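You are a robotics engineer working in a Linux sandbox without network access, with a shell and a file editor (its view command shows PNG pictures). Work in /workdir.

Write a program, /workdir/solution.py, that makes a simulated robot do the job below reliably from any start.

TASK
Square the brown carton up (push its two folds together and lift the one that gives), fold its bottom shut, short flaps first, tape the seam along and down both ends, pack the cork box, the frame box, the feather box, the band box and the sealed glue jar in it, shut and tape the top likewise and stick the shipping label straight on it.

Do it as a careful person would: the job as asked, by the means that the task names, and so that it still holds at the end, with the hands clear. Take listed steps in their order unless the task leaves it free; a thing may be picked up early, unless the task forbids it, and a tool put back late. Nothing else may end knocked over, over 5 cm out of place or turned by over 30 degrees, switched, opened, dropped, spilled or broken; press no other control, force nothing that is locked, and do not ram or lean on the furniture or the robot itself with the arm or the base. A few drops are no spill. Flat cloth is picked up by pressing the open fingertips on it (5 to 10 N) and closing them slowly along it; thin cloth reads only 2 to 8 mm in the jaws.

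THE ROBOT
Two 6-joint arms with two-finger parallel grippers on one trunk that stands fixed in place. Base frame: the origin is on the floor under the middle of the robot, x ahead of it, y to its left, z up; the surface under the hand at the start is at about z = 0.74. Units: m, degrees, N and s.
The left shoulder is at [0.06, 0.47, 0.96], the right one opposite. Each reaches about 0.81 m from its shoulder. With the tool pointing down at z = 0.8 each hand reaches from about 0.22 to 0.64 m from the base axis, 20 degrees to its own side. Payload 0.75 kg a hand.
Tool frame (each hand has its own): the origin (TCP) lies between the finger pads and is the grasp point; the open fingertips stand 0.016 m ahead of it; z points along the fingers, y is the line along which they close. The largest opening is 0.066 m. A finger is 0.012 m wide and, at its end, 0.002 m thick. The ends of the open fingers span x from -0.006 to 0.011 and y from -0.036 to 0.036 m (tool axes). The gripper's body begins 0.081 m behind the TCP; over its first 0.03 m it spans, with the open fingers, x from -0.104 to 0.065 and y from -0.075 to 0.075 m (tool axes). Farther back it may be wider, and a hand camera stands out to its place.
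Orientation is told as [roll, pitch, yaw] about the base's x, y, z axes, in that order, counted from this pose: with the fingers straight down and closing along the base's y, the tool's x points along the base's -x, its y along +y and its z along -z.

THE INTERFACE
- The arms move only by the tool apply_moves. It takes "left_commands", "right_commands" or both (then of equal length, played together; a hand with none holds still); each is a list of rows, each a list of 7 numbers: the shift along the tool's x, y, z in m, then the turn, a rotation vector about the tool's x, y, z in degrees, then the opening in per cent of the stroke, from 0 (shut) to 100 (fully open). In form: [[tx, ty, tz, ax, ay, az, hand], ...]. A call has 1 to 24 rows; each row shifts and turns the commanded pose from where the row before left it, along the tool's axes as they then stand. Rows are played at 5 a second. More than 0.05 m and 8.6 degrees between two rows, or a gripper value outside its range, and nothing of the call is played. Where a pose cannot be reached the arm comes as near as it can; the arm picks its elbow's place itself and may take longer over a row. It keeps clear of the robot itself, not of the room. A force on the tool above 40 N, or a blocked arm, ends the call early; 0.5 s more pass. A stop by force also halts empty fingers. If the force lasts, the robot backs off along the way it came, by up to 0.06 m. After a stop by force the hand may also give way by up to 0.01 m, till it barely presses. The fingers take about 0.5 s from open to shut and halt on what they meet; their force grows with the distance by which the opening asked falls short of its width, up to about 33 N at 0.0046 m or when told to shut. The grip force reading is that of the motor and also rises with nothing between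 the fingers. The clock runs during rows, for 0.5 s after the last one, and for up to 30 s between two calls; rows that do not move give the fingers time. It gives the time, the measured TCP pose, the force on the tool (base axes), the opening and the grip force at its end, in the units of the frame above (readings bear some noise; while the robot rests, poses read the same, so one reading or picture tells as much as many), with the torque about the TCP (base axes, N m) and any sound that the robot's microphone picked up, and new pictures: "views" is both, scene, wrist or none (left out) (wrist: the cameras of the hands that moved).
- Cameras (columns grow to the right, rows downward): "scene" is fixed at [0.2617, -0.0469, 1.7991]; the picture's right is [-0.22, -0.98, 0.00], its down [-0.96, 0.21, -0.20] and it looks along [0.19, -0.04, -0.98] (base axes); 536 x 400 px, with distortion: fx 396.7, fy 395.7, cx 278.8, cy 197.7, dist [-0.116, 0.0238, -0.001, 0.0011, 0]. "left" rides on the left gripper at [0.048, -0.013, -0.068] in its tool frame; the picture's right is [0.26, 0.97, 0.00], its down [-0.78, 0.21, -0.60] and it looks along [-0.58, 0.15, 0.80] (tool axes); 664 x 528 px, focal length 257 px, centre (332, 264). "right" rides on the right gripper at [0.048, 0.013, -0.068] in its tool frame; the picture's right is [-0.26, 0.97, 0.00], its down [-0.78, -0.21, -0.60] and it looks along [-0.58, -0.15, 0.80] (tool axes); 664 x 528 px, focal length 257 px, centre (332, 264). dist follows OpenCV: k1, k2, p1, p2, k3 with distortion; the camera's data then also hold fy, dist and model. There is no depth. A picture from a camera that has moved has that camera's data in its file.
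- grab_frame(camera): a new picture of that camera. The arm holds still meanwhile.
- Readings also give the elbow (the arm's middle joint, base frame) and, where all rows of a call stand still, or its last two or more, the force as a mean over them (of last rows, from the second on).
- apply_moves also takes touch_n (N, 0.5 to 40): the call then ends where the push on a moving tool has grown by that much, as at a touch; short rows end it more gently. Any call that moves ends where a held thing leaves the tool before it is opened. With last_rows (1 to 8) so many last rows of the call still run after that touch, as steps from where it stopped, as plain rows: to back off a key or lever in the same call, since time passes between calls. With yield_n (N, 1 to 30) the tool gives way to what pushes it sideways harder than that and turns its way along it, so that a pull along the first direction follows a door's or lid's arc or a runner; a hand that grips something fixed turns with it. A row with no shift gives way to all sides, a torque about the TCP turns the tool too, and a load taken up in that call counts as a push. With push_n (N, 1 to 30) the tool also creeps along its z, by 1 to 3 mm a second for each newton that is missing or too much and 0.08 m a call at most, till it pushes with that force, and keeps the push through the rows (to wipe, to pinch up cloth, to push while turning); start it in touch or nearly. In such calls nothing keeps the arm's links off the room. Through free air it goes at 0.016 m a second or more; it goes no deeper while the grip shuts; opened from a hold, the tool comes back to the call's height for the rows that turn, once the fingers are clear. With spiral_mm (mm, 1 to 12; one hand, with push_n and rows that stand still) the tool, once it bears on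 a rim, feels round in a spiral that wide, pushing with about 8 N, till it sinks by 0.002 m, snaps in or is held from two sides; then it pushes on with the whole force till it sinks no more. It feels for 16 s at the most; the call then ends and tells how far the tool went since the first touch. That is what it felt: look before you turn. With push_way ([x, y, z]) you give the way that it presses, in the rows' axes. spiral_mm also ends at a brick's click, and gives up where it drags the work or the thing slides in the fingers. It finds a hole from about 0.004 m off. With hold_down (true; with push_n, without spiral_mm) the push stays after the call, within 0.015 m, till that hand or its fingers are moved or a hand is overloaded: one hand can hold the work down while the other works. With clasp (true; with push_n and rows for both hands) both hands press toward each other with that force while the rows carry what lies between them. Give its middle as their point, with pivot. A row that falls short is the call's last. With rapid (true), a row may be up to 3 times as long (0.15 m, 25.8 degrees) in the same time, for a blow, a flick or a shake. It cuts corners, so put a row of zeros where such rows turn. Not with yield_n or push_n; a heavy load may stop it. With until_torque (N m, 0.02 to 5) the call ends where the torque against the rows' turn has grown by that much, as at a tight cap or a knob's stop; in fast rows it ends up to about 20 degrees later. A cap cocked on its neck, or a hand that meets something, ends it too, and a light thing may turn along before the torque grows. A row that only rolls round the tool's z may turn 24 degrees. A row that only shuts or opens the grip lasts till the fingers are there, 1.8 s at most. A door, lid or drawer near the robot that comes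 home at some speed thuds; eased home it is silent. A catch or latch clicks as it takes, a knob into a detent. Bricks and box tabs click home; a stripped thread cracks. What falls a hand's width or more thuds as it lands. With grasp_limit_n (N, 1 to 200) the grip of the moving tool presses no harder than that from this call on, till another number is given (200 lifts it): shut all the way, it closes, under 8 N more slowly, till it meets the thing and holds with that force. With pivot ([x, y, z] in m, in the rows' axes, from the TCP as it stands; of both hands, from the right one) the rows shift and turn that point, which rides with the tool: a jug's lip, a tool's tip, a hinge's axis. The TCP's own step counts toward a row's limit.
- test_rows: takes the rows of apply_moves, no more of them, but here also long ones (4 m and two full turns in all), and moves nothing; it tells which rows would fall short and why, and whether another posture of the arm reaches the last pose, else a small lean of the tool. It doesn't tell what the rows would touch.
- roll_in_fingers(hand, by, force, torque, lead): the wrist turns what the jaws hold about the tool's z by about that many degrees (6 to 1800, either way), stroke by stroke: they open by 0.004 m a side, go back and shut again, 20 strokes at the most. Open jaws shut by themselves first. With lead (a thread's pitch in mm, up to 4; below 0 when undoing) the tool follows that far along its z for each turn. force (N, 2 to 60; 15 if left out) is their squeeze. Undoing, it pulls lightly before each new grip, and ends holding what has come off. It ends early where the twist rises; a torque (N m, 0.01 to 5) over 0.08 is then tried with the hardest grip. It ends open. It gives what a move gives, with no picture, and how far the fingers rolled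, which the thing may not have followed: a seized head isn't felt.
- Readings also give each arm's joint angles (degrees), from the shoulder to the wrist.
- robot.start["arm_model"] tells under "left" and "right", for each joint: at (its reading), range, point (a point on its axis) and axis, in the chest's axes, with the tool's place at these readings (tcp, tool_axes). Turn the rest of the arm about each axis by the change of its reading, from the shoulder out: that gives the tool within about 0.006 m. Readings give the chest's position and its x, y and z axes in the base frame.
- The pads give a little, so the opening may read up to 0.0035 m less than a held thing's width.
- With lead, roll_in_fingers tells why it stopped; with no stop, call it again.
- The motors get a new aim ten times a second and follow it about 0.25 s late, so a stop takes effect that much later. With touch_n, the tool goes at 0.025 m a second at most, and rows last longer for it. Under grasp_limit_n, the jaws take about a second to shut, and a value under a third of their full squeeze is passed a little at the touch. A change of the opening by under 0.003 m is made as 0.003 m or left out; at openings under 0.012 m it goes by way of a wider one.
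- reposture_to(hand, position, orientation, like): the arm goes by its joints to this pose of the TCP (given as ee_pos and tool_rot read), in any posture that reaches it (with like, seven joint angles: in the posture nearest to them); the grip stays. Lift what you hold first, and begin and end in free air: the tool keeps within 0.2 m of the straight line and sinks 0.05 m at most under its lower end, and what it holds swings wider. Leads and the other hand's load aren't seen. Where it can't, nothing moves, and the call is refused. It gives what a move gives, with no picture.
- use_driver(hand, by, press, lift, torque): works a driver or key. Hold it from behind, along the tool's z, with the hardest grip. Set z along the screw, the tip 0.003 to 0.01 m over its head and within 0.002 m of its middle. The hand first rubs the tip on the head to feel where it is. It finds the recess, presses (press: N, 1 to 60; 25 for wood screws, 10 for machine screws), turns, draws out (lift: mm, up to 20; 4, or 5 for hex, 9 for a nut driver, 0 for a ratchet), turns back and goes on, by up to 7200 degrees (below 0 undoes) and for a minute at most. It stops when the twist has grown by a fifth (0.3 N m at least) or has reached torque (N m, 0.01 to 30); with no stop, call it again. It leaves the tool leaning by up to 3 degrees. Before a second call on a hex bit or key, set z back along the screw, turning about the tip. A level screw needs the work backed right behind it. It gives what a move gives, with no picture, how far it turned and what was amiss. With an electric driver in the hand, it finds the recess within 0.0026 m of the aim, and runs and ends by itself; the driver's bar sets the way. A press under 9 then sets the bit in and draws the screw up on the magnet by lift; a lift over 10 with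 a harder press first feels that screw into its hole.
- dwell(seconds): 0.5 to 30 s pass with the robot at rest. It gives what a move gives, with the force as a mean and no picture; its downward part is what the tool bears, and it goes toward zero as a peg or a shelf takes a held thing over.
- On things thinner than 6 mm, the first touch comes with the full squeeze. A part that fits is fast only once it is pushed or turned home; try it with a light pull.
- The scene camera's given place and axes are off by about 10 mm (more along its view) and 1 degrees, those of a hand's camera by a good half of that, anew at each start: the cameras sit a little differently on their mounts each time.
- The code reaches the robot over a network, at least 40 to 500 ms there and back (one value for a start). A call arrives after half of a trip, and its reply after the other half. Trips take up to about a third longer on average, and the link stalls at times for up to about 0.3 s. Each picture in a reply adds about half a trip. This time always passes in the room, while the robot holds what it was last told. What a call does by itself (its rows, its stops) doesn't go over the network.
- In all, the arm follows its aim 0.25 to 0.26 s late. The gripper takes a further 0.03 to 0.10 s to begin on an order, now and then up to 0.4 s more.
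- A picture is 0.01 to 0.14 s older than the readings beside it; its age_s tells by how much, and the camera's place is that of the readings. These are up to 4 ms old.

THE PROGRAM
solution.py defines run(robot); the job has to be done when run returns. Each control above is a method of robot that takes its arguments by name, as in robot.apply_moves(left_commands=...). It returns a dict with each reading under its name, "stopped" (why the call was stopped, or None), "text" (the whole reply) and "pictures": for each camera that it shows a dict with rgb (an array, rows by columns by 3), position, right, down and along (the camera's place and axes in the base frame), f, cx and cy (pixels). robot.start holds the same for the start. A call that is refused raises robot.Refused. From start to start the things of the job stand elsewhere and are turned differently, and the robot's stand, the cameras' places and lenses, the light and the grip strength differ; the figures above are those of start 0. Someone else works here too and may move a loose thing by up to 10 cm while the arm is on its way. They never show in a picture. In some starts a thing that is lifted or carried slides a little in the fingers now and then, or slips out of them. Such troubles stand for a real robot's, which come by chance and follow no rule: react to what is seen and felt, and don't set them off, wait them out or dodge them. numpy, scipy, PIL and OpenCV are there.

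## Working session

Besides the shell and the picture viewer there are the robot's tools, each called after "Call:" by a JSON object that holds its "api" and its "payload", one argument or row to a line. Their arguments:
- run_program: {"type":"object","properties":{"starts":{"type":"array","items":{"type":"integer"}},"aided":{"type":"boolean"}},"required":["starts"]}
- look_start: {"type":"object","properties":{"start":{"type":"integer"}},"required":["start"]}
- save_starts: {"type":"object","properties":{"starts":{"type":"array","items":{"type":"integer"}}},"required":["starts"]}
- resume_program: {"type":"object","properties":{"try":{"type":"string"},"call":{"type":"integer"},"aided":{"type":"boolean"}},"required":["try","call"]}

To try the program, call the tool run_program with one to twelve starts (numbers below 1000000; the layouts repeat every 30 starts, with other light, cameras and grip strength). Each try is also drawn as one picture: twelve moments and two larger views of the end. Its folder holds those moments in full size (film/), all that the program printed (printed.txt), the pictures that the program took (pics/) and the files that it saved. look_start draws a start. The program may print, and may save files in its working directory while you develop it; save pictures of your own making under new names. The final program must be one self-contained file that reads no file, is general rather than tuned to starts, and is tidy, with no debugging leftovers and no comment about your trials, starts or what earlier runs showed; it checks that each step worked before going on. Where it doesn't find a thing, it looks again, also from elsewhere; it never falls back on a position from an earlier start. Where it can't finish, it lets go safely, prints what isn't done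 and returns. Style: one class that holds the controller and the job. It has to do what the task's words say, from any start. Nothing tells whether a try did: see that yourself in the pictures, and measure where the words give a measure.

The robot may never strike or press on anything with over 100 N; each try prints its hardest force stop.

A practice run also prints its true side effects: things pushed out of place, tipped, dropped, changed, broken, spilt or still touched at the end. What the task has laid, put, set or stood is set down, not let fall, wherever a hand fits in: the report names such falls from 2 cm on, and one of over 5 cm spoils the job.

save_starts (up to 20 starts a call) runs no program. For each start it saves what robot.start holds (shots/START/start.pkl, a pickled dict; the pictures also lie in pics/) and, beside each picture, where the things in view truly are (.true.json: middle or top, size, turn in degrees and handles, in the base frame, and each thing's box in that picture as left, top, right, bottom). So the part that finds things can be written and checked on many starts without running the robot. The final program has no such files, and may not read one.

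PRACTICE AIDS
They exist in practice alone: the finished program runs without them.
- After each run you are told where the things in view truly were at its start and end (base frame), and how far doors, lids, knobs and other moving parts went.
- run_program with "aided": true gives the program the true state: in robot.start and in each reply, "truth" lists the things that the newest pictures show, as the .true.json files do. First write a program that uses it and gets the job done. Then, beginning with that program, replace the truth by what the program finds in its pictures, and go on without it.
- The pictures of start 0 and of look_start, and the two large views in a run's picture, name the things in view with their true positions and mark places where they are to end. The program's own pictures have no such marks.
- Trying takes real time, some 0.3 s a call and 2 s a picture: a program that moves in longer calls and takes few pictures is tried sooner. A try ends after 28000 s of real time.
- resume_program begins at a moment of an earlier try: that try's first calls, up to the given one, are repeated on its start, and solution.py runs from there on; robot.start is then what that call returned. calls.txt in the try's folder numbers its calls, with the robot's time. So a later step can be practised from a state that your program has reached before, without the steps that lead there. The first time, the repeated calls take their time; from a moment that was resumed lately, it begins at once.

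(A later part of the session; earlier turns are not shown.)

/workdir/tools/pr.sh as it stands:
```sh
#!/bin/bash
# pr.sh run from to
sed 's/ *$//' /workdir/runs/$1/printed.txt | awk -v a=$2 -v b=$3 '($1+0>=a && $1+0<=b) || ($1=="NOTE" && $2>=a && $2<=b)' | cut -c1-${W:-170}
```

```bash
cd /workdir && cat src/70_setup.py
```

```text
    # ------------------------------------------------------------------ squaring the carton up

    def pin_pose(self, flat, hold, height=0.0, inward=0.0):
        """The left hand's shut fingertips on the strip of the lower layer that the upper one leaves bare."""
        spot = apply(flat, (-0.055, 0, SHORT_HINGE + FLAP - inward))
        spot[2] = self.table + BOARD + height
        return tip_at(spot, turn(Z, bearing(-flat[:3, 2])) @ pointing(*hold), vec(0.005, -0.002, 0))

    def lift_pose(self, flat, hold, angle, radius=0.14):
        """The right hand's lower fingertip under the fold that gives, with the walls opened by an angle."""
        along, (slope, swing, side) = flat[:3, 0], hold
        hinge = apply(flat, (0.03, 0, 0.085)) * (1, 1, 0) + (self.table + BOARD) * Z
        spot = hinge + radius * (cos(angle) * along + sin(angle) * Z) + 0.005 * (sin(angle) * along - cos(angle) * Z)
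        attitude = pointing(bearing(-along) + swing, max(35, slope - 0.8 * angle), 90 * side)
        return tip_at(spot, attitude, -side * STROKE / 2 * Y)

    def cramped(self, flats):
        """By how much the flat carton lacks room, on its way through poses or when it opens in the last one."""
        gaps = [distance(wireframe(self.place[name] @ self.body(name)), np.array(flats) @ SHEET).min() * weight
                for name, weight in ((GUN, 0.5), (FEEDER, 2), (LABEL, 0.5))]
        overhang = self.edges[0] - 0.01 - apply(flats[-1], (0, 0, LONG_HINGE + FLAP))[0]
        return np.maximum([overhang, *np.negative(gaps)], 0).sum()

    def plan_squaring(self):
        """A place for the flat carton where both hands can open it, the next stop on the way and the room needed."""
        here, plans = self.place[CARTON], []
        staying = [wireframe(self.place[name] @ self.body(name)) for name in GOODS
                   if name not in self.in_the_way(self.work_room())]
        for x, y, yaw in itertools.product(np.arange(0.43, 0.52, 0.01), np.arange(-0.22, -0.05, 0.02),
                                           range(-125, -79, 5)):
            flat = shift((x, y, here[2, 3])) @ turn(Z, yaw) @ shift(WIDTH / 2 * X) @ turn(X, 90)
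            hold = next((hold for hold in PIN_HOLDS if self.pin_margin(flat, hold) > 7), None)
            step, part = between(here, flat), line(here, flat, 1, 30)[0]
            for stop in (part, shift(flat[:3, 3] - part[:3, 3]) @ part) if hold else ():
                way = [*line(here, stop, count=3), *line(stop, flat, count=3)]
                room = np.array([*way @ SHEET, *self.hand_room(self.pin_pose(flat, hold), 0)])
                moved = sum(distance(points, room).min() < 0.003 for points in staying)
                cost = 60 * norm(step[:3]) + 0.1 * norm(step[3:]) + 5 * moved
                plans.append((cost + 500 * self.cramped(way) + 1000 * self.cramped([flat]), flat, stop, room))
        for _, flat, stop, room in sorted(plans, key=first):
            if self.squaring_grips(flat, list(GOODS))[0] > 6:
                return flat, stop, room
        raise RuntimeError('there is no place to open the carton')

    def pin_margin(self, flat, hold):
        """How well the left hand reaches the strip, with the lower aim of its push clear of the robot's stand."""
        q, spheres = self.posture(LEFT, self.pin_pose(flat, hold), 1), hand_spheres(0)
        aim = raised(forward(LEFT, q - self.offset[LEFT])[0], -0.035)
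        room = distance(apply(aim, spheres[:, :3]), STAND)[:, 0] - spheres[:, 3]
        return min(self.leeway(LEFT, q), 1000 * room.min() + 3)

    def squaring_grips(self, flat, skip=()):
        """The margin with which the hands can open the carton where it lies, and how each is best held."""
        skip = (CARTON, *HANDS, *skip)
        pin = max(PIN_HOLDS, key=lambda hold: min(self.pin_margin(flat, hold), 7))
        _, left = self.choose(LEFT, [[self.pin_pose(flat, pin, 0, inward) for inward in (-0.005, 0.008)]], 0, 0, skip)
        holds = list(itertools.product((50, 60, 70), (0, -15, 15), (1, -1)))
        stages = (4, 0.165), (2, 0.14), (12, 0.14), (25, 0.14), (25, 0.18), (50, 0.165), (110, 0.165)
        lifts = [[self.lift_pose(flat, hold, *stage) for stage in stages] for hold in holds]
        j, right = self.choose(RIGHT, lifts, 0.1 * np.abs(holds).sum(1), STROKE, skip, enough=10)
        return min(left, right, self.pin_margin(flat, pin)), pin, holds[j]

    def slide_flat(self, target):
        """Slides the flat carton toward a pose under the right hand's fingertips; small circles let it turn."""
        def hold(pose, azimuth):
            return tip_at(apply(pose, (-0.01, 0.005, 0)), pointing(bearing(pose[:3, 0]) + azimuth, 86))

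        azimuth, = self.best(RIGHT, zip(range(0, 360, 30)),
                             lambda azimuth: [hold(self.place[CARTON], azimuth), hold(target, azimuth)],
                             lambda azimuth: 0.02 * abs(azimuth - 120), opening=STROKE)
        self.move(RIGHT, raised(hold(self.place[CARTON], azimuth), 0.05), STROKE)
        if self.see(CARTON, ('scene', RIGHT)) > 0.02:
            return
        twist = wrap(bearing(target[:3, 0]) - bearing(self.place[CARTON][:3, 0]))
        start, end = hold(self.place[CARTON], azimuth), hold(target, azimuth + np.clip(0.6 * twist, -12, 12))
        self.touch(RIGHT, start, -Z)
        self.press(RIGHT, -10 * Z)
        circles = round(abs(twist) / 8)
        path = line(start, end, count=max(16 * circles, len(line(start, end, 0.006))))
        angles = np.linspace(0, 360 * circles, len(path) + 1)[1:]
        path = np.array([shift(0.008 * min(1, angle / 120, (angles[-1] - angle) / 120) * heading(angle)) @ pose
                         for angle, pose in zip(angles, path)])
        self.play({RIGHT: path}, {RIGHT: 5 * unit(np.diff(path[:, :3, 3], axis=0, prepend=[start[:3, 3]])) - 10 * Z})
        self.press(RIGHT, 0 * Z)
        self.go_by(RIGHT, 0.06 * Z)
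        self.place[CARTON] = target
        self.see(CARTON, ('scene', RIGHT))

    def touch(self, hand, target, way):
        """Brings a hand up to a surface, the last part slowly and along `way`."""
        self.go(hand, shift(-0.016 * way) @ target, 0.015)
        self.trim(hand)
        self.go(hand, target, 0.004)

    def open_carton(self):
        """Pushes the right fold toward the left one and lifts it, while the left hand holds the lower layer."""
        self.see(CARTON, ('scene',))
        heights = itertools.cycle((0.003, 0.0045, 0.0015))
        for _ in range(15):
            if self.bends[0] > 25:
                return
            target, stop, room = self.plan_squaring()
            self.make_room([*room, *self.work_room()])
            here = self.place[CARTON]
            if (norm(between(here, target)[:3]) > 0.03 or self.squaring_grips(here)[0] < 3
                    or self.cramped([here]) > self.cramped([target]) + 0.012):
                self.slide_flat(stop)
            else:
                self.lift_fold(next(heights))
        raise RuntimeError('the carton does not open')

    def opened(self, flat, angle):
        """Notes that the walls have opened by an angle over a front wall that has stayed put."""
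        self.place[CARTON] = flat @ shift(WIDTH / 2 * (heading(angle) - heading(2)))
        self.bends[0] = angle

    def lift_fold(self, height):
        """One try at opening the flat carton, with the left fingers coming in at a height."""
        def hover():
            grips = self.squaring_grips(self.place[CARTON])
            self.move(RIGHT, raised(self.lift_pose(self.place[CARTON], grips[2], 4, 0.165), 0.06), STROKE)
            return grips

        _, pin, _ = hover()
        self.move(LEFT, self.pin_pose(self.place[CARTON], pin, 0.065, -0.006), 0)
        if self.see(CARTON) > 0.01:
            return
        flat = self.place[CARTON]
        self.touch(LEFT, self.pin_pose(flat, pin, height + 0.003, -0.008), -Z)
        self.go(LEFT, self.pin_pose(flat, pin, height + 0.002, -0.006), 0.001)
        self.trim(LEFT)
        self.go(LEFT, self.pin_pose(flat, pin, height, 0.002), 0.002)
        self.trace('in')
        self.go(LEFT, self.pin_pose(flat, pin, 0, 0.008), 0.0008, force=-16 * Z)
        self.see(CARTON)
        flat, (_, _, hold) = self.place[CARTON], hover()
        self.touch(RIGHT, self.lift_pose(flat, hold, 2, 0.158), -Z)
        self.trace('z%.1f' % (1e3 * (apply(self.tool(RIGHT), (.004, -hold[2] * .035, .016))[2] - self.table)))
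        self.go(RIGHT, self.lift_pose(flat, hold, 2.3), 0.003)
        self.trace('z%.1f' % (1e3 * (apply(self.tool(RIGHT), (.004, -hold[2] * .035, .016))[2] - self.table)))
        self.play({RIGHT: [self.lift_pose(flat, hold, angle) for angle in np.arange(3, 46, 2)]})
        self.opened(flat, 42)
        share = self.fit(CARTON, self.look('scene', LEFT), self.place[CARTON], (0.01, 0.01, 0, 0, 0, 4, 0.3))[0]
        self.trace('lift %.2f' % share)
        if share < 0.7:
            self.press(LEFT, 0 * Z)
            self.go(LEFT, self.pin_pose(flat, pin, 0.005, -0.008), 0.004)
            self.play({RIGHT: [self.lift_pose(flat, hold, angle) for angle in np.arange(43, 3, -2.5)]})
            self.go(RIGHT, self.lift_pose(flat, hold, 4, 0.17), 0.01)
            self.opened(flat, 2)
        else:
            arc = [self.lift_pose(flat, hold, angle, 0.148 - angle / 4000) for angle in np.arange(48, 106, 3)]
            self.play({RIGHT: arc})
            self.wait(10)
            self.trace('top')
            self.play({RIGHT: arc[::-1]})
            self.go(RIGHT, self.lift_pose(flat, hold, 25, 0.19), 0.01)
            self.press(LEFT, 0 * Z)
            self.go_by(LEFT, 0.012 * Z, 0.004)
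            self.opened(flat, 54)
        self.go(LEFT, self.pin_pose(flat, pin, 0.065, -0.008), 0.015)
        self.go(LEFT, self.pin_pose(flat, pin, 0.1, -0.03), 0.015)
        self.park(LEFT)
        self.see(CARTON, ('scene', RIGHT), LYING)

    def work_room(self):
        """The space in which the carton is stood up, shut and turned over, and the space that it then walls off."""
        return [shift((*WORK_SPOT, self.table)) @ box for box in (
            turn(Z, WORK_YAW) @ block((0, 0, 0), (0.33, 0.22, 0.2)), block((0.02, -0.02, 0), (0.28, 0.29, 0.2)),
            block((0.25, -0.07, 0), (0.2, 0.34, 0.2)))]
```

```bash
cd /workdir && W=200 tools/pr.sh 112_start44 88 207 | head -150
```

```text
  88 see carto sh0.87 x1 d14 at 431,-127,743/-111 nz0 err 1,-1,-1/0.0 sq 2(2)
  94 see carto sh0.88 x1 d1 at 430,-127,742/-112 nz-0 err 1,-0,-0/0.1 sq 2(2)
  100 in at 433,-128,742/-113 nz-0 err -1,1,-0/1.3 sq 2(2)  l e0,0,-0 F-4,5,4 r e-0,-2,0 F1,-1,3
  102 see carto sh0.88 x1 d8 at 435,-131,742/-113 nz0 err 2,-0,-0/-0.0 sq 2(2)
  106 z3.6 at 435,-131,742/-113 nz0 err 2,-0,-0/-0.0 sq 2(2)  l e-2,-1,0 F-7,9,21 r e-1,2,1 F-2,-1,4
  NOTE 107 stopped in row 6 (right hand): the force on the tool passed its limit at 49 N (the readings are from after the stop); the commanded pose is now the measured one
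  107 MISHAP open_carton:1483 lift_fold:1513 go:704 play:658 send:677 at 436,-131,742/-113 nz0 err 1,0,-0/0.0 sq 2(2)  l e0,0,0 F-1,3,4 r e0,0,0 F-3,-2,7
  117 see carto sh0.94 x1 d0 ?
  123 see carto sh0.71 x1 d2 at 436,-131,742/-113 nz-0 err 2,0,-4/0.1 sq 2(2)
  129 in at 437,-133,742/-113 nz-0 err 0,2,-5/0.4 sq 2(2)  l e-1,0,-1 F-3,6,4 r e-1,-1,1 F1,-1,4
  131 see carto sh0.75 x1 d8 at 440,-136,742/-113 nz0 err 3,-0,-5/-0.2 sq 2(2)
  135 z2.5 at 440,-136,742/-113 nz0 err 2,0,-5/-0.1 sq 2(2)  l e-2,-1,0 F-7,11,21 r e-1,1,-0 F-3,-2,5
  NOTE 136 stopped in row 5 (right hand): the force on the tool passed its limit at 48 N (the readings are from after the stop); the commanded pose is now the measured one
  136 MISHAP open_carton:1483 lift_fold:1513 go:704 play:658 send:677 at 441,-136,742/-113 nz-0 err 2,0,-5/-0.1 sq 2(2)  l e0,0,0 F0,2,4 r e0,0,0 F-4,-2,7
  146 see carto sh0.93 x1 d0 ?
  152 see carto sh0.73 x1 d2 at 441,-136,742/-113 nz-0 err 2,0,-5/0.1 sq 2(2)
  158 in at 443,-138,742/-114 nz-0 err -0,2,-5/0.8 sq 2(2)  l e-0,1,0 F-3,6,3 r e-0,-1,1 F2,-1,2
  160 see carto sh0.74 x1 d7 at 445,-140,742/-114 nz0 err 3,1,-5/-0.2 sq 2(2)
  164 z2.2 at 445,-140,742/-114 nz0 err 3,1,-5/-0.1 sq 2(2)  l e-2,1,0 F-7,10,21 r e-1,1,-1 F-6,-2,7
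  NOTE 165 stopped in row 5 (right hand): the force on the tool passed its limit at 52 N (the readings are from after the stop); the commanded pose is now the measured one
  165 MISHAP open_carton:1483 lift_fold:1513 go:704 play:658 send:677 at 445,-141,742/-114 nz0 err 2,1,-5/-0.1 sq 2(2)  l e0,0,0 F-2,1,4 r e0,0,0 F-4,-4,8
  175 see carto sh0.94 x1 d0 ?
  181 see carto sh0.71 x1 d2 at 446,-141,742/-114 nz-0 err 1,-0,-5/0.1 sq 2(0)
  187 in at 448,-141,742/-115 nz-0 err -1,0,-5/1.4 sq 2(0)  l e0,0,-2 F-4,6,4 r e-1,-0,-1 F-1,-1,2
  189 see carto sh0.76 x1 d7 at 449,-143,742/-115 nz0 err 3,1,-5/-0.1 sq 2(0)
  193 z3.0 at 449,-143,742/-115 nz-0 err 2,1,-5/0.0 sq 2(0)  l e-3,-0,-0 F-7,11,23 r e0,-1,0 F-2,-1,4
  194 z2.0 at 450,-143,742/-115 nz-0 err 2,1,-5/-0.1 sq 2(0)  l e-2,-0,-0 F-6,8,20 r e-1,-7,-1 F-11,-17,23
  196 lift 0.75 at 458,-126,790/-115 nz-0 err 2,2,-5/-0.1 sq 41(42) rb2 l e-2,-0,0 F-5,8,20 r e-2,-3,-4 F0,-4,-7
  198 top at 489,-60,813/-115 nz0 err -29,-64,-28/-0.1 sq 103(42) rb3 l e-2,-0,0 F-4,8,20 r e-2,-3,-1 F-5,-6,3
  207 see carto sh0.84 x1 d5 at 463,-116,800/-115 nz-0 err 2,0,1/0.2 sq 53(54)
```

```bash
cd /workdir && for d in runs/11[012]_*; do echo -n "${d#runs/}: "; grep -E "^ *[0-9]+ (z-?[0-9]|lift )" $d/printed.txt | sed -E 's/^ *[0-9]+ (z[-0-9.]+).* r e([-0-9,]+) F([-0-9,]+).*/\1(\3)/; s/^ *[0-9]+ lift ([0-9.]+).*/L\1 |/' | tr '\n' ' '; echo; done | cut -c1-260
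```

```text
110_start27: z2.0(-2,0,4) z-0.2(-5,-3,4) L0.88 | 
110_start28: z2.1(-4,-1,4) z1.0(-6,-7,4) z1.6(-5,1,4) z0.3(-7,-8,3) L0.79 | 
110_start29: z2.6(-2,-1,4) z1.5(-4,-7,3) L0.82 | 
110_start30: z4.9(-1,-2,2) z2.4(-8,-13,5) L0.82 | 
110_start32: z3.4(-3,1,4) z1.1(-6,-8,3) L0.88 | 
110_start33: z2.7(-5,-0,4) z0.6(-8,-6,3) L0.91 | 
110_start34: z1.2(-4,0,4) z0.7(-10,-10,12) L0.87 | 
110_start35: z2.5(-6,-0,3) z1.7(-4,-5,1) L0.85 | 
110_start36: z3.0(-5,-2,3) z0.4(-11,-13,9) L0.79 | 
110_start37: z4.4(-5,-1,3) z3.2(2,-6,3) L0.78 | 
111_start31: z3.6(0,-0,2) z0.4(-11,-13,6) L0.81 | 
111_start38: z2.8(-4,0,4) z1.0(-6,-4,3) L0.87 | 
111_start39: z2.8(-5,-1,3) z1.7(-5,-5,3) z1.6(-3,0,3) z1.0(-7,-6,3) L0.73 | 
111_start40: z2.3(-3,-0,4) z0.5(-5,-4,3) L0.83 | 
111_start41: z4.9(-2,-1,3) z2.6(-6,-9,7) L0.81 | 
111_start42: z2.3(-4,-0,5) z0.7(-8,-6,4) L0.88 | 
111_start46: z1.8(-2,-1,3) z0.2(-7,-8,10) L0.87 | 
111_start53: z2.0(-4,-1,4) z0.7(-6,-6,3) L0.84 | 
111_start54: z2.5(-4,2,4) z1.0(-8,-5,5) L0.84 | 
111_start62: z2.4(-3,-0,5) z0.3(-6,-6,4) L0.81 | 
112_start43: z4.0(-1,-0,1) z0.9(-7,-10,2) L0.82 | 
112_start44: z3.6(-2,-1,4) z2.5(-3,-2,5) z2.2(-6,-2,7) z3.0(-2,-1,4) z2.0(-11,-17,23) L0.75 | 
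112_start45: z3.7(-4,1,4) z2.0(-7,-8,1) L0.85 | 
112_start47: z3.4(-3,-1,4) z2.7(-4,-6,3) L0.80 | 
112_start48: z2.9(-4,-0,5) z1.0(-6,-4,4) L0.87 | 
112_start49: z4.3(-2,-1,3) z2.7(-7,-10,5) L0.73 | 
112_start50: z2.5(-4,-1,4) z0.8(-5,-7,3) L0.80 | 
112_start51: z5.8(-3,0,3) z2.8(-9,-15,4) L0.78 | 
112_start71: z3.3(0,1,4) z1.8(-5,-7,3) L0.80 | 
112_start72: z3.9(-4,0,4) z2.5(-8,-8,2) L0.81 | 
```

```bash
cd /workdir && cat src/40_motion.py
```

```text
class CartonPacker:
    """Drives both arms, keeps track of the things on the table and does the job."""

    def __init__(self, robot):
        self.robot = robot
        self.reply = robot.start
        self.random = np.random.default_rng(0)
        # What the calibration finds.
        self.offset = {hand: np.zeros(6) for hand in HANDS}
        self.base = {hand: np.eye(4) for hand in HANDS}
        self.mount = {camera: np.eye(4) for camera in (*HANDS, 'scene')}
        self.gains = {camera: np.ones(3) / 255 for camera in self.mount}
        # What each arm has been told; for one that is adrift, the pose that its rows count from is only guessed.
        self.sent, self.adrift = {}, set()
        self.guess_commands()
        self.aim = {hand: self.joints(hand) for hand in HANDS}
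        self.drift, self.strain, self.bias = ({hand: np.zeros(6) for hand in HANDS} for _ in range(3))
        self.force = {hand: np.zeros(3) for hand in HANDS}
        self.opening = {hand: STROKE for hand in HANDS}
        self.sounds = []
        # The room.
        self.table = 0.74
        self.edges = vec(0.15, 0.55)
        self.fixtures = [*STAND]
        self.unknown = [block((0.6, 0, 0.8), (0.8, 2, 0.12)), block((0.85, 0, 0.9), (0.34, 2, 0.3))]
        self.place = {}
        self.held = {}
        self.bends = np.r_[2.0, np.zeros(8)]
        self.fallen = {}
        self.packed = []
        self.gun_rest = None
        self.strip_laid = False

    # ------------------------------------------------------------------ readings

    def read_pose(self, hand):
        pose = shift(self.reply[hand + '_ee_pos'])
        pose[:3, :3] = Rotation.from_euler('xyz', self.reply[hand + '_tool_rot'], degrees=True).as_matrix()
        return pose @ turn(Y, 180)

    def joints(self, hand):
        """True joint angles; the pose reading is finer than the joint readings wherever the two agree."""
        coarse = np.delete(np.array(self.reply[hand + '_joint angles'], float), 2)
        fine = inverse(hand, self.read_pose(hand), 1 if coarse[4] > 0 else -1)
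        return (fine if np.abs(fine - coarse).max() < 1 else coarse) + self.offset[hand]

    def tool(self, hand):
        """Where the tool truly is."""
        return self.base[hand] @ forward(hand, self.joints(hand))[0]

    def goal(self, hand):
        """Where the tool is meant to be."""
        return self.base[hand] @ forward(hand, self.aim[hand])[0]

    def lag(self, hand):
        return (self.tool(hand) - self.goal(hand))[:3, 3]

    def posture(self, hand, poses, bend=None):
        return inverse(hand, np.linalg.inv(self.base[hand]) @ poses, bend or np.sign(self.aim[hand][4]))

    def leeway(self, hand, q):
        """How far postures are from the joints' ends and from a straight elbow or wrist, roughly in degrees."""
        read = q - self.offset[hand]
        ends, bent = np.minimum(read - LIMITS[0], LIMITS[1] - read), np.minimum(np.abs(q), np.abs(read))
        rolls = 2 * sin(bent[..., 4]) * np.abs(ends[..., [3, 5]]).min(-1)
        margins = ends.min(-1), rolls, 0.7 * (bent[..., 2] - 21), 1.5 * bent[..., 4] - 7
        return np.nan_to_num(np.min(margins, 0), nan=-99)

    def gap(self, hand):
        return self.reply[hand + '_grip_width']

    # ------------------------------------------------------------------ moving

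    def command(self, hand, q, force):
        """The pose to send for the joints to rest at q with a force, despite their give and their friction."""
        sag, friction = slack(hand, q)
        name, grip = self.held.get(hand, (None, None))
        lever = forward(hand, q)[0][:3, :3] @ (grip[:3, 3] if name == GUN else FINGERTIP)
        wrench = np.r_[force, np.cross(lever, force)]
        if name == GUN:
            wrench += 3 * np.r_[Z, np.cross(0.36 * lever, Z)]
            friction[1] += 0.1
        strain = jacobian(hand, q).T @ wrench / STIFFNESS + self.bias[hand]
        travel = q - self.aim[hand] + strain - self.strain[hand]
        self.aim[hand], self.strain[hand] = q, strain
        self.drift[hand] = np.clip(self.drift[hand] + travel / 0.15, -1, 1)
        return forward(hand, q - self.offset[hand] + friction * self.drift[hand] - sag + strain)[0]

    def guess_commands(self):
        """At the start and after a stop, the robot counts its rows from poses that keep the arms where they are."""
        for hand in HANDS:
            q = self.joints(hand) - self.offset[hand]
            self.sent[hand] = forward(hand, q - slack(hand, q)[0])[0]
        self.adrift = set(HANDS)

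    def play(self, paths, forces=None, **options):
        """Leads hands through poses, five a second, with `forces` as their last push or one for each pose."""
        count = max(map(len, paths.values()))
        postures = {hand: self.posture(hand, np.array([*path] + [path[-1]] * (count - len(path))))
                    for hand, path in paths.items()}
        for hand, q in postures.items():
            jump = np.abs(np.diff([self.aim[hand], *q], axis=0)).max()
            low, high = LIMITS + self.offset[hand]
            if not (((q > low - 3) & (q < high + 3)).all() and jump < 90):
                raise RuntimeError(f'the {hand} arm cannot reach')
        pushes = {hand: (forces or {}).get(hand, self.force[hand]) for hand in paths}
        pushes = {hand: push if push.ndim > 1 else np.linspace(self.force[hand], push, count + 1)[1:]
                  for hand, push in pushes.items()}
        rows = [{hand: self.sent[hand] for hand in paths}]
        for k in range(count):
            swing = max(np.abs(postures[hand][k] - self.aim[hand]).max() for hand in paths)
            last, poses = rows[-1], {hand: self.command(hand, postures[hand][k], pushes[hand][k]) for hand in paths}
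            parts = max(int(swing / 13) + 1, *(len(line(last[hand], poses[hand], 0.045, 8)) for hand in paths))
            rows += [dict(zip(paths, row)) for row in zip(*(line(last[h], poses[h], count=parts) for h in paths))]
        self.force.update({hand: push[-1] for hand, push in pushes.items()})
        self.send(rows[1:], **options)

    def send(self, rows, **options):
        """Sends poses as relative rows, in as many calls as it takes."""
        while rows:
            commands = {hand + '_commands': [] for hand in rows[0]}
            for row in rows[:24]:
                for hand, pose in row.items():
                    step = [*between(self.sent[hand], pose), 100 * min(self.opening[hand] / STROKE, 1)]
                    commands[hand + '_commands'].append([float(value) for value in step])
                    self.sent[hand] = pose
            self.reply = self.robot.apply_moves(**commands, **options)
            self.sounds += re.findall(r'\b(?:rip|snap)\b', self.reply['text'])
            stopped, last = self.reply['stopped'], re.search(r'row (\d+)', self.reply['text'])
            played = min(int(last[1]) if last else 24, len(rows))
            if stopped:
                self.guess_commands()
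                if 'held thing' not in stopped or any(map(self.has_lost, HANDS)):
                    self.forget_aims()
                    raise RuntimeError(f'a move ended early ({stopped})')
                # A flap that slides off the fingers is reported as a thing let go: carry on from there.
                onward = [line(self.sent[hand], pose, count=4) for hand, pose in rows[played - 1].items()]
                rows[played:played] = [dict(zip(rows[0], poses)) for poses in zip(*onward)]
            elif 'out of reach' in self.reply['text']:
                self.sent.update(rows[played - 1])
                self.adrift.update(rows[0])
                self.forget_aims()
                raise RuntimeError('a pose is out of reach')
            rows = rows[played if stopped else 24:]

    def forget_aims(self):
        """Takes the arms as they stand."""
        for hand in HANDS:
            self.aim[hand], self.force[hand] = self.joints(hand), np.zeros(3)
            self.drift[hand], self.strain[hand], self.bias[hand] = np.zeros((3, 6))

    def clamped(self, hand):
        """Whether a hand that is told to shut has something between its fingers."""
        return self.opening[hand] == 0 and self.gap(hand) > 0.0006

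    def has_lost(self, hand):
        name = self.held.get(hand, (None,))[0]
        return name is not None and self.gap(hand) < {LABEL: -1, CARTON: 0.0006}.get(name, 0.012)

    def go(self, hand, target, pace=0.03, swing=7.0, force=None):
        start = self.goal(hand)
        self.play({hand: eased(start, line(start, target, pace, swing))}, None if force is None else {hand: force})

    def go_by(self, hand, offset, pace=0.03):
        self.go(hand, shift(offset) @ self.goal(hand), pace)

    def go_both(self, targets, pace=0.02, swing=6.0, forces=None):
        count = max(len(line(self.goal(hand), pose, pace, swing)) for hand, pose in targets.items())
        self.play({hand: line(self.goal(hand), pose, count=count) for hand, pose in targets.items()}, forces)

    def press(self, hand, force, rows=5):
        self.play({hand: [self.goal(hand)] * rows}, {hand: force})

    def grip(self, hand, opening, **options):
        self.opening[hand] = opening
        self.play({hand: [self.goal(hand)] * 3}, **options)

    def trim(self, *hands):
        """Makes up for what free arms stand off their aims."""
        for hand in hands:
            self.bias[hand] = np.clip(self.bias[hand] + self.aim[hand] - self.joints(hand), -2.5, 2.5)
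        self.play({hand: [self.goal(hand)] * 2 for hand in hands})

    def wait(self, seconds):
        self.reply = self.robot.dwell(seconds=seconds)

    # ------------------------------------------------------------------ keeping clear

    def pose_of(self, name):
        for hand, (held, grip) in self.held.items():
            if held == name:
                return self.tool(hand) @ grip
        return self.place[name]

    def holds(self, name):
        return any(held == name for held, _ in self.held.values())

    def parts(self, name, bends=None):
        """A thing's boxes by their colour, in its own frame."""
        if name == CARTON:
            return {'card': carton_panels(self.bends if bends is None else bends)}
        return (HELD_SHAPES if self.holds(name) else SHAPES)[name]

    def body(self, name):
        return np.concatenate(list(self.parts(name).values()))

    def obstacles(self, skip=()):
        """The boxes of all that stands in the room, the carton's last."""
        names = sorted((name for name in self.place if name not in (*skip, *self.packed)), key=CARTON.__eq__)
        return np.concatenate([self.fixtures + self.unknown, *(self.pose_of(name) @ self.body(name) for name in names)])

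    def carried(self, hand, opening=None):
        """Spheres round a hand and what it holds, in the tool's frame."""
        spheres = hand_spheres(self.opening[hand] if opening is None else opening)
        if hand in self.held:
            name, grip = self.held[hand]
            points = wireframe(grip @ self.body(name))
            spheres = np.vstack([spheres, np.c_[points, np.full(len(points), 0.002)]])
        return spheres

    def gauge(self, hand, opening=None, skip=(), working=False):
        """A function that gives, for postures, the room to each obstacle, the table, the other arm and the shoulder.

        The fingers of a working hand may touch the table and the carton.
        """
        other = OTHER[hand]
        skip = [*skip, *(name for name, _ in self.held.values())]
        boxes, carried = self.obstacles(skip), self.carried(hand, opening)
        touchable = slice(len(self.obstacles([*skip, CARTON])), -2)
        (others,), other_radii = arm_spheres(other, self.aim[other][None], self.carried(other))

        def room(q):
            centres, radii = arm_spheres(hand, q, carried)
            squares = (centres ** 2).sum(-1)[..., None] + (others ** 2).sum(-1) - 2 * centres @ others.T
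            apart = (np.sqrt(np.abs(squares)) - other_radii).min(-1) + (1 if other in skip else -0.008)
            above = centres[..., 2] - self.table + (TABLE in skip)
            own = norm((centres - shoulder(hand))[..., :2]) - 0.11 + (np.arange(len(radii)) >= len(carried))
            own = np.minimum(own, distance(arm_spheres(hand, q - self.offset[hand], carried)[0], STAND)[..., 0])
            gaps = np.dstack([distance(centres, boxes), above, apart, own]) - radii[:, None]
            gaps[:, :FINGER_SPHERES, touchable] += working
            return gaps.min(1)
        return room

    def margins(self, hand, poses, skip):
        """The margin (degrees or millimetres) with which an open hand can come down on each of many poses."""
        q = self.posture(hand, np.array([raised(poses, height) for height in np.linspace(0, 0.07, 4)]), 1)
        margins, room = np.minimum(self.leeway(hand, q).min(0), 20), self.gauge(hand, STROKE, skip, working=True)
        for k in zip(*np.nonzero(margins > 0)):
            margins[k] = min(margins[k], 1000 * room(q[(slice(None), *k)]).min())
        return margins

    def choose(self, hand, paths, costs=0.0, opening=None, skip=(), bend=1, enough=14):
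        """Index and margin (degrees or millimetres) of the path that is easiest to reach and keeps clearest."""
        q = self.posture(hand, np.array(paths), bend)
        jumps = np.abs(np.diff(q, axis=1, prepend=q[:, :1])).max((1, 2))
        margins = np.where(jumps > 150, -99, np.minimum(self.leeway(hand, q).min(1), enough))
        room, checked = self.gauge(hand, opening, skip, working=True), margins <= -99
        while True:
            k = np.argmax(np.minimum(margins, 10 * margins - 45) - costs)
            if checked[k]:
                return k, margins[k]
            margins[k], checked[k] = min(margins[k], 1000 * room(q[k]).min()), True

    def best(self, hand, options, path, cost=None, **settings):
        """The option, a tuple of arguments for `path` and `cost`, whose path suits a hand best."""
        options = list(options)
        costs = np.array([cost(*option) if cost else 0 for option in options])
        k, margin = self.choose(hand, [path(*option) for option in options], costs, **settings)
        if margin < -4:
            raise RuntimeError(f'the {hand} hand has no room to work')
        return options[k]

    def route(self, hand, end):
        """Postures through which the arm gets to `end` with room to spare."""
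        start, room = self.aim[hand], self.gauge(hand)
        ends = np.array([start, end])
        tight, tools = room(ends), forward(hand, ends)[0][:, :3, 3]

        def free(a, b):
            q = np.linspace(a, b, int(np.abs((b - a) * (1, 1, 1, 0.4, 0.5, 0.4)).max() / 2) + 2)
            away = norm(forward(hand, q)[0][:, None, :3, 3] - tools)
            need = np.minimum((tight - 0.003 + 0.12 * np.maximum(away[..., None] - 0.03, 0)).min(1), 0.03)
            return all((room(q[k::4]) > need[k::4]).all() for k in range(min(4, len(q))))

        if free(start, end):
            return [end]
        trees = [[[start]], [[end]]]
        for k in range(500):
            spread = vec(12, 10, 12, 15, 15, 20) * (0.5 + k / 100)
            via = start + (end - start) * self.random.choice([0, 0.5, 1]) + self.random.normal(size=6) * spread
            via[1] -= spread[1]
            if self.leeway(hand, via) < 4 or via[4] * start[4] < 0 or room(via[None]).min() < min(0.02, tight.min()):
                continue
            links = [next((branch + [via] for branch in tree[:1] + tree[:0:-1][:3] if free(branch[-1], via)), None)
                     for tree in trees]
            if all(links):
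                return links[0][1:] + links[1][-2::-1]
            for tree, link in zip(trees, links):
                if link:
                    tree.append(link)
        raise RuntimeError(f'the {hand} arm finds no free way')

    def reposture(self, hand, q):
        """Sends an arm to a posture by its joints; its rows then count from there."""
        pose = self.command(hand, q, 0 * Z)
        angles = Rotation.from_matrix((pose @ turn(Y, 180))[:3, :3]).as_euler('xyz', degrees=True)
        self.reply = self.robot.reposture_to(hand=hand, position=pose[:3, 3].tolist(), orientation=angles.tolist(),
                                             like=np.insert(q, 2, 0).tolist())
        self.sent[hand] = pose
        self.adrift.discard(hand)

    def travel(self, hand, end):
        """Takes an arm through free air to a posture."""
        self.bias[hand] = np.zeros(6)
        if end[4] * self.aim[hand][4] < 0:
            aloft = vec(10, -20, 95, 0, -25 * np.sign(end[4]), 0)
            self.travel(hand, aloft)
            self.reposture(hand, aloft * (1, 1, 1, 1, -1, 1))
        path, start = [], self.aim[hand]
        pace = 0.025 if hand in self.held else 0.038
        for stop in self.route(hand, end):
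            poses = forward(hand, np.linspace(start, stop, 11))[0]
            steps = np.array([between(a, b) for a, b in zip(poses, poses[1:])]) * 10
            count = max(norm(steps[:, :3]).max() / pace, norm(steps[:, 3:]).max() / 7, np.abs(stop - start).max() / 12)
            poses = self.base[hand] @ forward(hand, np.linspace(start, stop, int(count) + 2))[0]
            path, start = path + eased(poses[0], poses[1:]), stop
        self.play({hand: path})
        if hand in self.adrift:
            self.reposture(hand, end)

    def move(self, hand, target, opening=None, bend=1):
        """Takes a tool through free air to a pose."""
        end = self.posture(hand, target, bend)
        if self.leeway(hand, end) < -3:
            raise RuntimeError(f'the {hand} arm cannot reach')
        if opening is not None:
            self.opening[hand] = opening
        self.travel(hand, end)

    def park(self, *hands):
        for hand in hands:
            rest = shift((0.3, 0.6 * SIDE[hand], 1.05)) @ pointing(0, 90)
            if norm(between(self.goal(hand), rest)) > 0.01:
                self.move(hand, rest)

    def withdraw(self, hand):
        """Draws a hand away from whatever it is close to, along the clearest way."""
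        if self.force[hand].any():
            self.press(hand, 0 * Z)
        room = self.gauge(hand)
        for _ in range(4):
            if room(self.aim[hand][None]).min() > 0.015:
                return
            tool, options = self.goal(hand), []
            slants = [unit(heading(azimuth) + rise * Z) for azimuth in range(0, 360, 30) for rise in (0.1, 1)]
            for way in (Z, -tool[:3, 2], *slants):
                path = line(tool, shift(0.05 * way) @ tool, 0.008)
                q = self.posture(hand, np.array(path))
                if self.leeway(hand, q).min() > min(self.leeway(hand, self.aim[hand]), 3) - 1:
                    options.append((np.minimum(room(q).min(1), 0.02).mean() + 0.006 * way[2], path))
            if options:
                self.play({hand: max(options, key=first)[1]})

    def stand_back(self, *hands):
        for hand in hands:
            self.withdraw(hand)
        self.park(*hands)
```

```bash
cd /workdir && cat src/00_head.py src/90_run.py src/72_stand.py
```

```text
"""Squares a flat carton up, tapes its bottom, packs it, tapes its top and labels it.

Lengths are in metres, angles in degrees, forces in newtons; poses are 4 x 4 matrices in the base frame.
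"""
import functools
import itertools
import re

import cv2
import numpy as np
from scipy import sparse
from scipy.sparse.csgraph import connected_components
from scipy.spatial.transform import Rotation

LEFT, RIGHT = HANDS = ('left', 'right')
SIDE, OTHER = {LEFT: 1, RIGHT: -1}, {LEFT: RIGHT, RIGHT: LEFT}
X, Y, Z = np.eye(3)

# The arms.
UPPER_ARM, FOREARM, HAND, ELBOW_OFFSET = 0.30585, 0.3, 0.1997, 11.228
LIMITS = np.array([[-175, -104, 2, -175, -105, -175], [175, 70, 178, 175, 126, 175]])
STIFFNESS = np.array([3.3, 4.6, 6.0, 1.1, 3.0, 0.35])  # N m per degree
STROKE = 0.066
FINGER_SPHERES = 20
FINGERTIP = np.array([0.004, 0.0, 0.016])


    # ------------------------------------------------------------------ the job

    def release_carton(self, hand):
        """Lowers the carton to the table, unless the other hand still has it, and lets go of its flap."""
        pose = self.pose_of(CARTON)
        if not self.clamped(OTHER[hand]):
            self.go_by(hand, self.resting(pose)[:3, 3] - pose[:3, 3], 0.005)
            self.place[CARTON] = self.resting(pose)
        self.leave_flap(hand)

    def clear_hand(self, hand):
        """Sets down what a hand holds and takes it off the work."""
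        if self.has_lost(hand):
            name, _ = self.held.pop(hand)
            if name != CARTON:
                self.fallen[name] = self.tool(hand)
                del self.place[name]
            self.grip(hand, 0.03, grasp_limit_n=200)
            self.go_by(hand, np.clip(self.table + 0.1 - self.tool(hand)[2, 3], 0, 0.06) * Z)
        elif self.clamped(hand) and self.held.get(hand, (CARTON,))[0] == CARTON:
            self.release_carton(hand)
        self.withdraw(hand)
        name = self.held.get(hand, (None,))[0]
        if name == GUN:
            self.put_gun_back()
        elif name in GOODS:
            self.put_aside(hand)
        self.park(hand)

    def let_go_safely(self):
        """Clears both hands, an empty one first, however often that is interrupted."""
        waiting = sorted(HANDS, key=self.held.__contains__)
        for hand in waiting * 3:
            if hand in waiting:
                try:
                    self.forget_aims()
                    self.clear_hand(hand)
                    waiting.remove(hand)
                except (RuntimeError, self.robot.Refused) as trouble:
                    print(f'While clearing the {hand} hand: {trouble}.')

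    def take_stock(self):
        """Finds out how a mishap has left the carton and the loose things."""
        spread, pose = LYING, self.place[CARTON]
        if self.upright():
            spread, self.place[CARTON] = STANDING, self.standing(pose[:2, 3], bearing(pose[:3, 0]))
        if not self.find(CARTON, self.look('scene'), spread):
            views, expected = self.look_around(), self.bends[[1, 3]]
            for folds in (expected, (53, 53), (-12, 53), (-12, -12), (90, 90), expected):
                self.bends[[1, 3]] = folds
                if self.find(CARTON, views, spread):
                    break
            else:
                raise RuntimeError('the carton is not to be seen')
        for name in self.fallen.keys() - self.packed:
            self.seek_fallen(name)
            self.lay_flat(name)
        self.review()
        if self.upright() and self.bends[[1, 3]].min() < 70:
            self.see_long_flaps()

    def attempt(self, step, tries=5):
        """Does a step; after a mishap the hands let go, the table is looked over and the step is taken up again."""
        for k in range(1, tries + 1):
            try:
                if k > 1 and CARTON in self.place:
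                    self.take_stock()
                return step()
            except (RuntimeError, self.robot.Refused) as trouble:
                print(f'Mishap: {trouble}.')
                self.trace('MISHAP')
                self.let_go_safely()
                if k == tries:
                    raise

    def steps(self):
        return [('find the things', self.survey), ('open the carton', self.open_carton),
                ('square the carton up', self.square_walls), ('fold the short bottom flaps', self.fold_short_flaps),
                ('shut and tape the bottom', self.seal), ('turn the carton over', self.turn_over),
                *((f'pack the {name}', functools.partial(self.pack, name)) for name in SLOTS),
                ('fold the short top flaps', self.fold_short_flaps), ('shut and tape the top', self.seal),
                ('lay the label on', self.lay_label), ('rub the label down', self.rub_label)]

    def run(self):
        steps = self.steps()
        for k, (_, step) in enumerate(steps):
            try:
                self.attempt(step)
            except (RuntimeError, self.robot.Refused) as trouble:
                print(f'Gave up, because {trouble}. Not done: {", ".join(what for what, _ in steps[k:])}.')
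                return
        print('The carton is packed, taped and labelled.')


def run(robot):
    CartonPacker(robot).run()

    # ------------------------------------------------------------------ handling the open carton

    def flap(self, k, fold=None):
        """The frame of one of the flaps at the end that is being worked on."""
        return self.place[CARTON] @ flap_frame(self.bends[0], k, self.bends[1 + k] if fold is None else fold)

    def standing(self, spot=WORK_SPOT, yaw=WORK_YAW):
        """The carton's pose when it stands at a spot, on its lower flaps' edges or on its shut bottom."""
        return shift((*spot, self.table + (FACE if self.bends[5] > 45 else LONG_HINGE + FLAP))) @ turn(Z, yaw)

    def upright(self):
        return self.place[CARTON][2, 2] > 0.5

    def take_flap(self, hand, grasp, spread):
        """Shuts a hand on its long flap."""
        k = LONG_FLAP[hand]
        for _ in range(4):
            self.move(hand, self.flap(k) @ before_edge(grasp), 0.045)
            if self.see(CARTON, ('scene', hand), spread) < 0.02:
                self.go(hand, self.flap(k) @ grasp, 0.01)
                self.trim(hand)
                self.grip(hand, 0)
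                if self.clamped(hand):
                    return
                self.leave_flap(hand)
        raise RuntimeError(f'the {hand} hand does not get hold of the flap')

    def leave_flap(self, hand):
        self.held.pop(hand, None)
        self.grip(hand, 0.045)
        self.go_by(hand, 0.05 * self.flap(LONG_FLAP[hand])[:3, 2], 0.015)

    def stand_up(self, along, states):
        """The right hand takes the carton by its flap and holds it upright over the work spot.

        Gives the grasp, one with which the hand can follow the flap through states.
        """
        def stages():
            lying = self.place[CARTON]
            middle = self.standing()[:3, 3] + (0.02, -0.03, 0.07)
            return raised(lying, 0.06), axes(Z, np.cross(Z, lying[:3, 0]), middle), raised(self.standing(), 0.06)

        def path(lean, roll, tilt):
            grasp = edge_grasp(along, lean, roll, tilt=tilt)
            return [self.flap(2) @ before_edge(grasp), self.flap(2) @ grasp,
                    *(pose @ straight @ edge_grasp(along, lean, roll)
                      for a, b in zip(stages(), stages()[1:]) for pose in (a, *line(a, b, count=4))),
                    *(self.standing() @ flap_frame(skew, 2, fold) @ edge_grasp(along, lean, roll)
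                      for skew, fold in states)]

        straight = flap_frame(self.bends[0], 2, self.bends[3])
        lean, roll, tilt = self.best(RIGHT, itertools.product(range(-40, 41, 10), (0, 180), (0, 8, 16, 22)), path,
                                     lambda lean, roll, tilt: 0.1 * abs(lean) + 0.15 * tilt,
                                     opening=0.045, skip=[CARTON])
        self.take_flap(RIGHT, edge_grasp(along, lean, roll, tilt=tilt), LYING)
        grasp = edge_grasp(along, lean, roll)
        lifted, upright, over = stages()
        self.held[RIGHT] = CARTON, np.linalg.inv(straight @ grasp)
        self.go(RIGHT, self.holding_at(RIGHT, lifted), 0.01, 3)
        self.go(RIGHT, self.holding_at(RIGHT, upright), 0.012, 4)
        self.move(RIGHT, self.holding_at(RIGHT, over))
        self.go(RIGHT, self.holding_at(RIGHT, raised(over, -0.045)), 0.01)
        self.trim(RIGHT)
        self.place[CARTON] = self.pose_of(CARTON)
        del self.held[RIGHT]
        if not self.clamped(RIGHT):
            raise RuntimeError('the carton slipped out of the fingers')
        return grasp

    def work_flaps(self, pose, grasps, states):
        """Leads the long flaps through states, each the angle between the walls and the flaps' fold."""
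        self.play({hand: [pose @ flap_frame(skew, LONG_FLAP[hand], fold) @ grasp for skew, fold in states]
                   for hand, grasp in grasps.items()})

    def flap_grasp(self, hand, along, pose, states):
        """The grasp with which a hand can follow its long flap through states."""
        def path(lean, roll):
            return [self.flap(k) @ before_edge(edge_grasp(along, lean, roll)),
                    *(pose @ flap_frame(skew, k, fold) @ edge_grasp(along, lean, roll) for skew, fold in states)]

        k = LONG_FLAP[hand]
        return edge_grasp(along, *self.best(hand, itertools.product((20, 30, 40, 50, 60), (0, 180)), path,
                                            lambda lean, roll: 0.05 * lean, opening=0.045, skip=[CARTON]))

    def spread_flaps(self, pose, grasps, fold):
        """Both hands bend the long flaps outward, out of the way; then the left one lets go."""
        self.work_flaps(pose, grasps, np.linspace((90, 0), (90, fold), 14))
        self.wait(5)
        self.trace('spread')
        self.work_flaps(pose, grasps, np.linspace((90, fold), (90, fold / 2), 8))
        self.place[CARTON], self.bends[[0, 1, 3]] = pose, (90, fold / 2, fold / 2)
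        self.leave_flap(LEFT)

    def set_down(self, pose, grasp):
        """The right hand draws the carton by its near flap to a pose, just clear of the table, and lets go."""
        grip = flap_frame(self.bends[0], 2, self.bends[3]) @ grasp
        self.play({RIGHT: [raised(stage @ grip, 0.008) for stage in line(self.place[CARTON], pose, 0.008, 3)]})
        self.go(RIGHT, pose @ grip, 0.003)
        self.place[CARTON] = pose
        self.leave_flap(RIGHT)
        self.see(CARTON, ('scene', RIGHT), STANDING)

    def square_walls(self):
        """Stands the carton bottom up and folds its corners the other way, so far that they spring back square."""
        pose, peak = raised(self.standing(), 0.015), 152
        states = [(self.bends[0], 0), (peak, 0), (90, 0), (90, -15), (90, -30)]
        grasps = {RIGHT: self.stand_up(0.075, states)}
        for _ in range(4):
            grasps[LEFT] = self.flap_grasp(LEFT, 0.075, pose, states)
            self.take_flap(LEFT, grasps[LEFT], HANGING)
            self.work_flaps(pose, grasps, np.linspace((self.bends[0], 0), (peak, 0), 24))
            self.wait(10)
            self.trace('peak')
            self.work_flaps(pose, grasps, np.linspace((peak, 0), (90, 0), 18))
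            self.spread_flaps(pose, grasps, -30)
            self.see(CARTON, spread=HANGING)
            miss = 90 - self.bends[0]
            if abs(miss) < 4:
                break
            peak = np.clip(peak + 1.6 * miss, 20, 172) if miss * (peak - 90) > 0 else 90 + 15 * np.sign(miss)
        self.set_down(self.standing(), grasps[RIGHT])
        if abs(self.bends[0] - 90) > 7:
            raise RuntimeError('the carton does not stay square')

    def shift_carton(self, spot=WORK_SPOT, yaw=WORK_YAW, within=0.02):
        """Draws the standing carton to a place by its near flap, unless it is there."""
        target = self.standing(spot, yaw)
        for _ in range(4):
            step = between(self.place[CARTON], target)
            if norm(step[:3]) < within and norm(step[3:]) < 300 * within:
                return
            self.park(LEFT)
            if not self.upright():
                self.set_down(target, self.stand_up(0, []))
                continue
            local = flap_frame(self.bends[0], 2, self.bends[3])
            grasp = edge_grasp(0, *self.best(
                RIGHT, itertools.product((0, 20, 40, -20), (0, 180)),
                lambda *hold: [pose @ local @ edge_grasp(0, *hold, depth) for pose, depth in
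                               ((self.place[CARTON], -0.02), (self.place[CARTON], 0.04), (target, 0.04))],
                lambda lean, roll: 0.1 * abs(lean - 20), opening=0.045, skip=[CARTON]), 0.04)
            self.take_flap(RIGHT, grasp, STANDING)
            self.set_down(target, grasp)
        raise RuntimeError('the carton does not come to its place')
```

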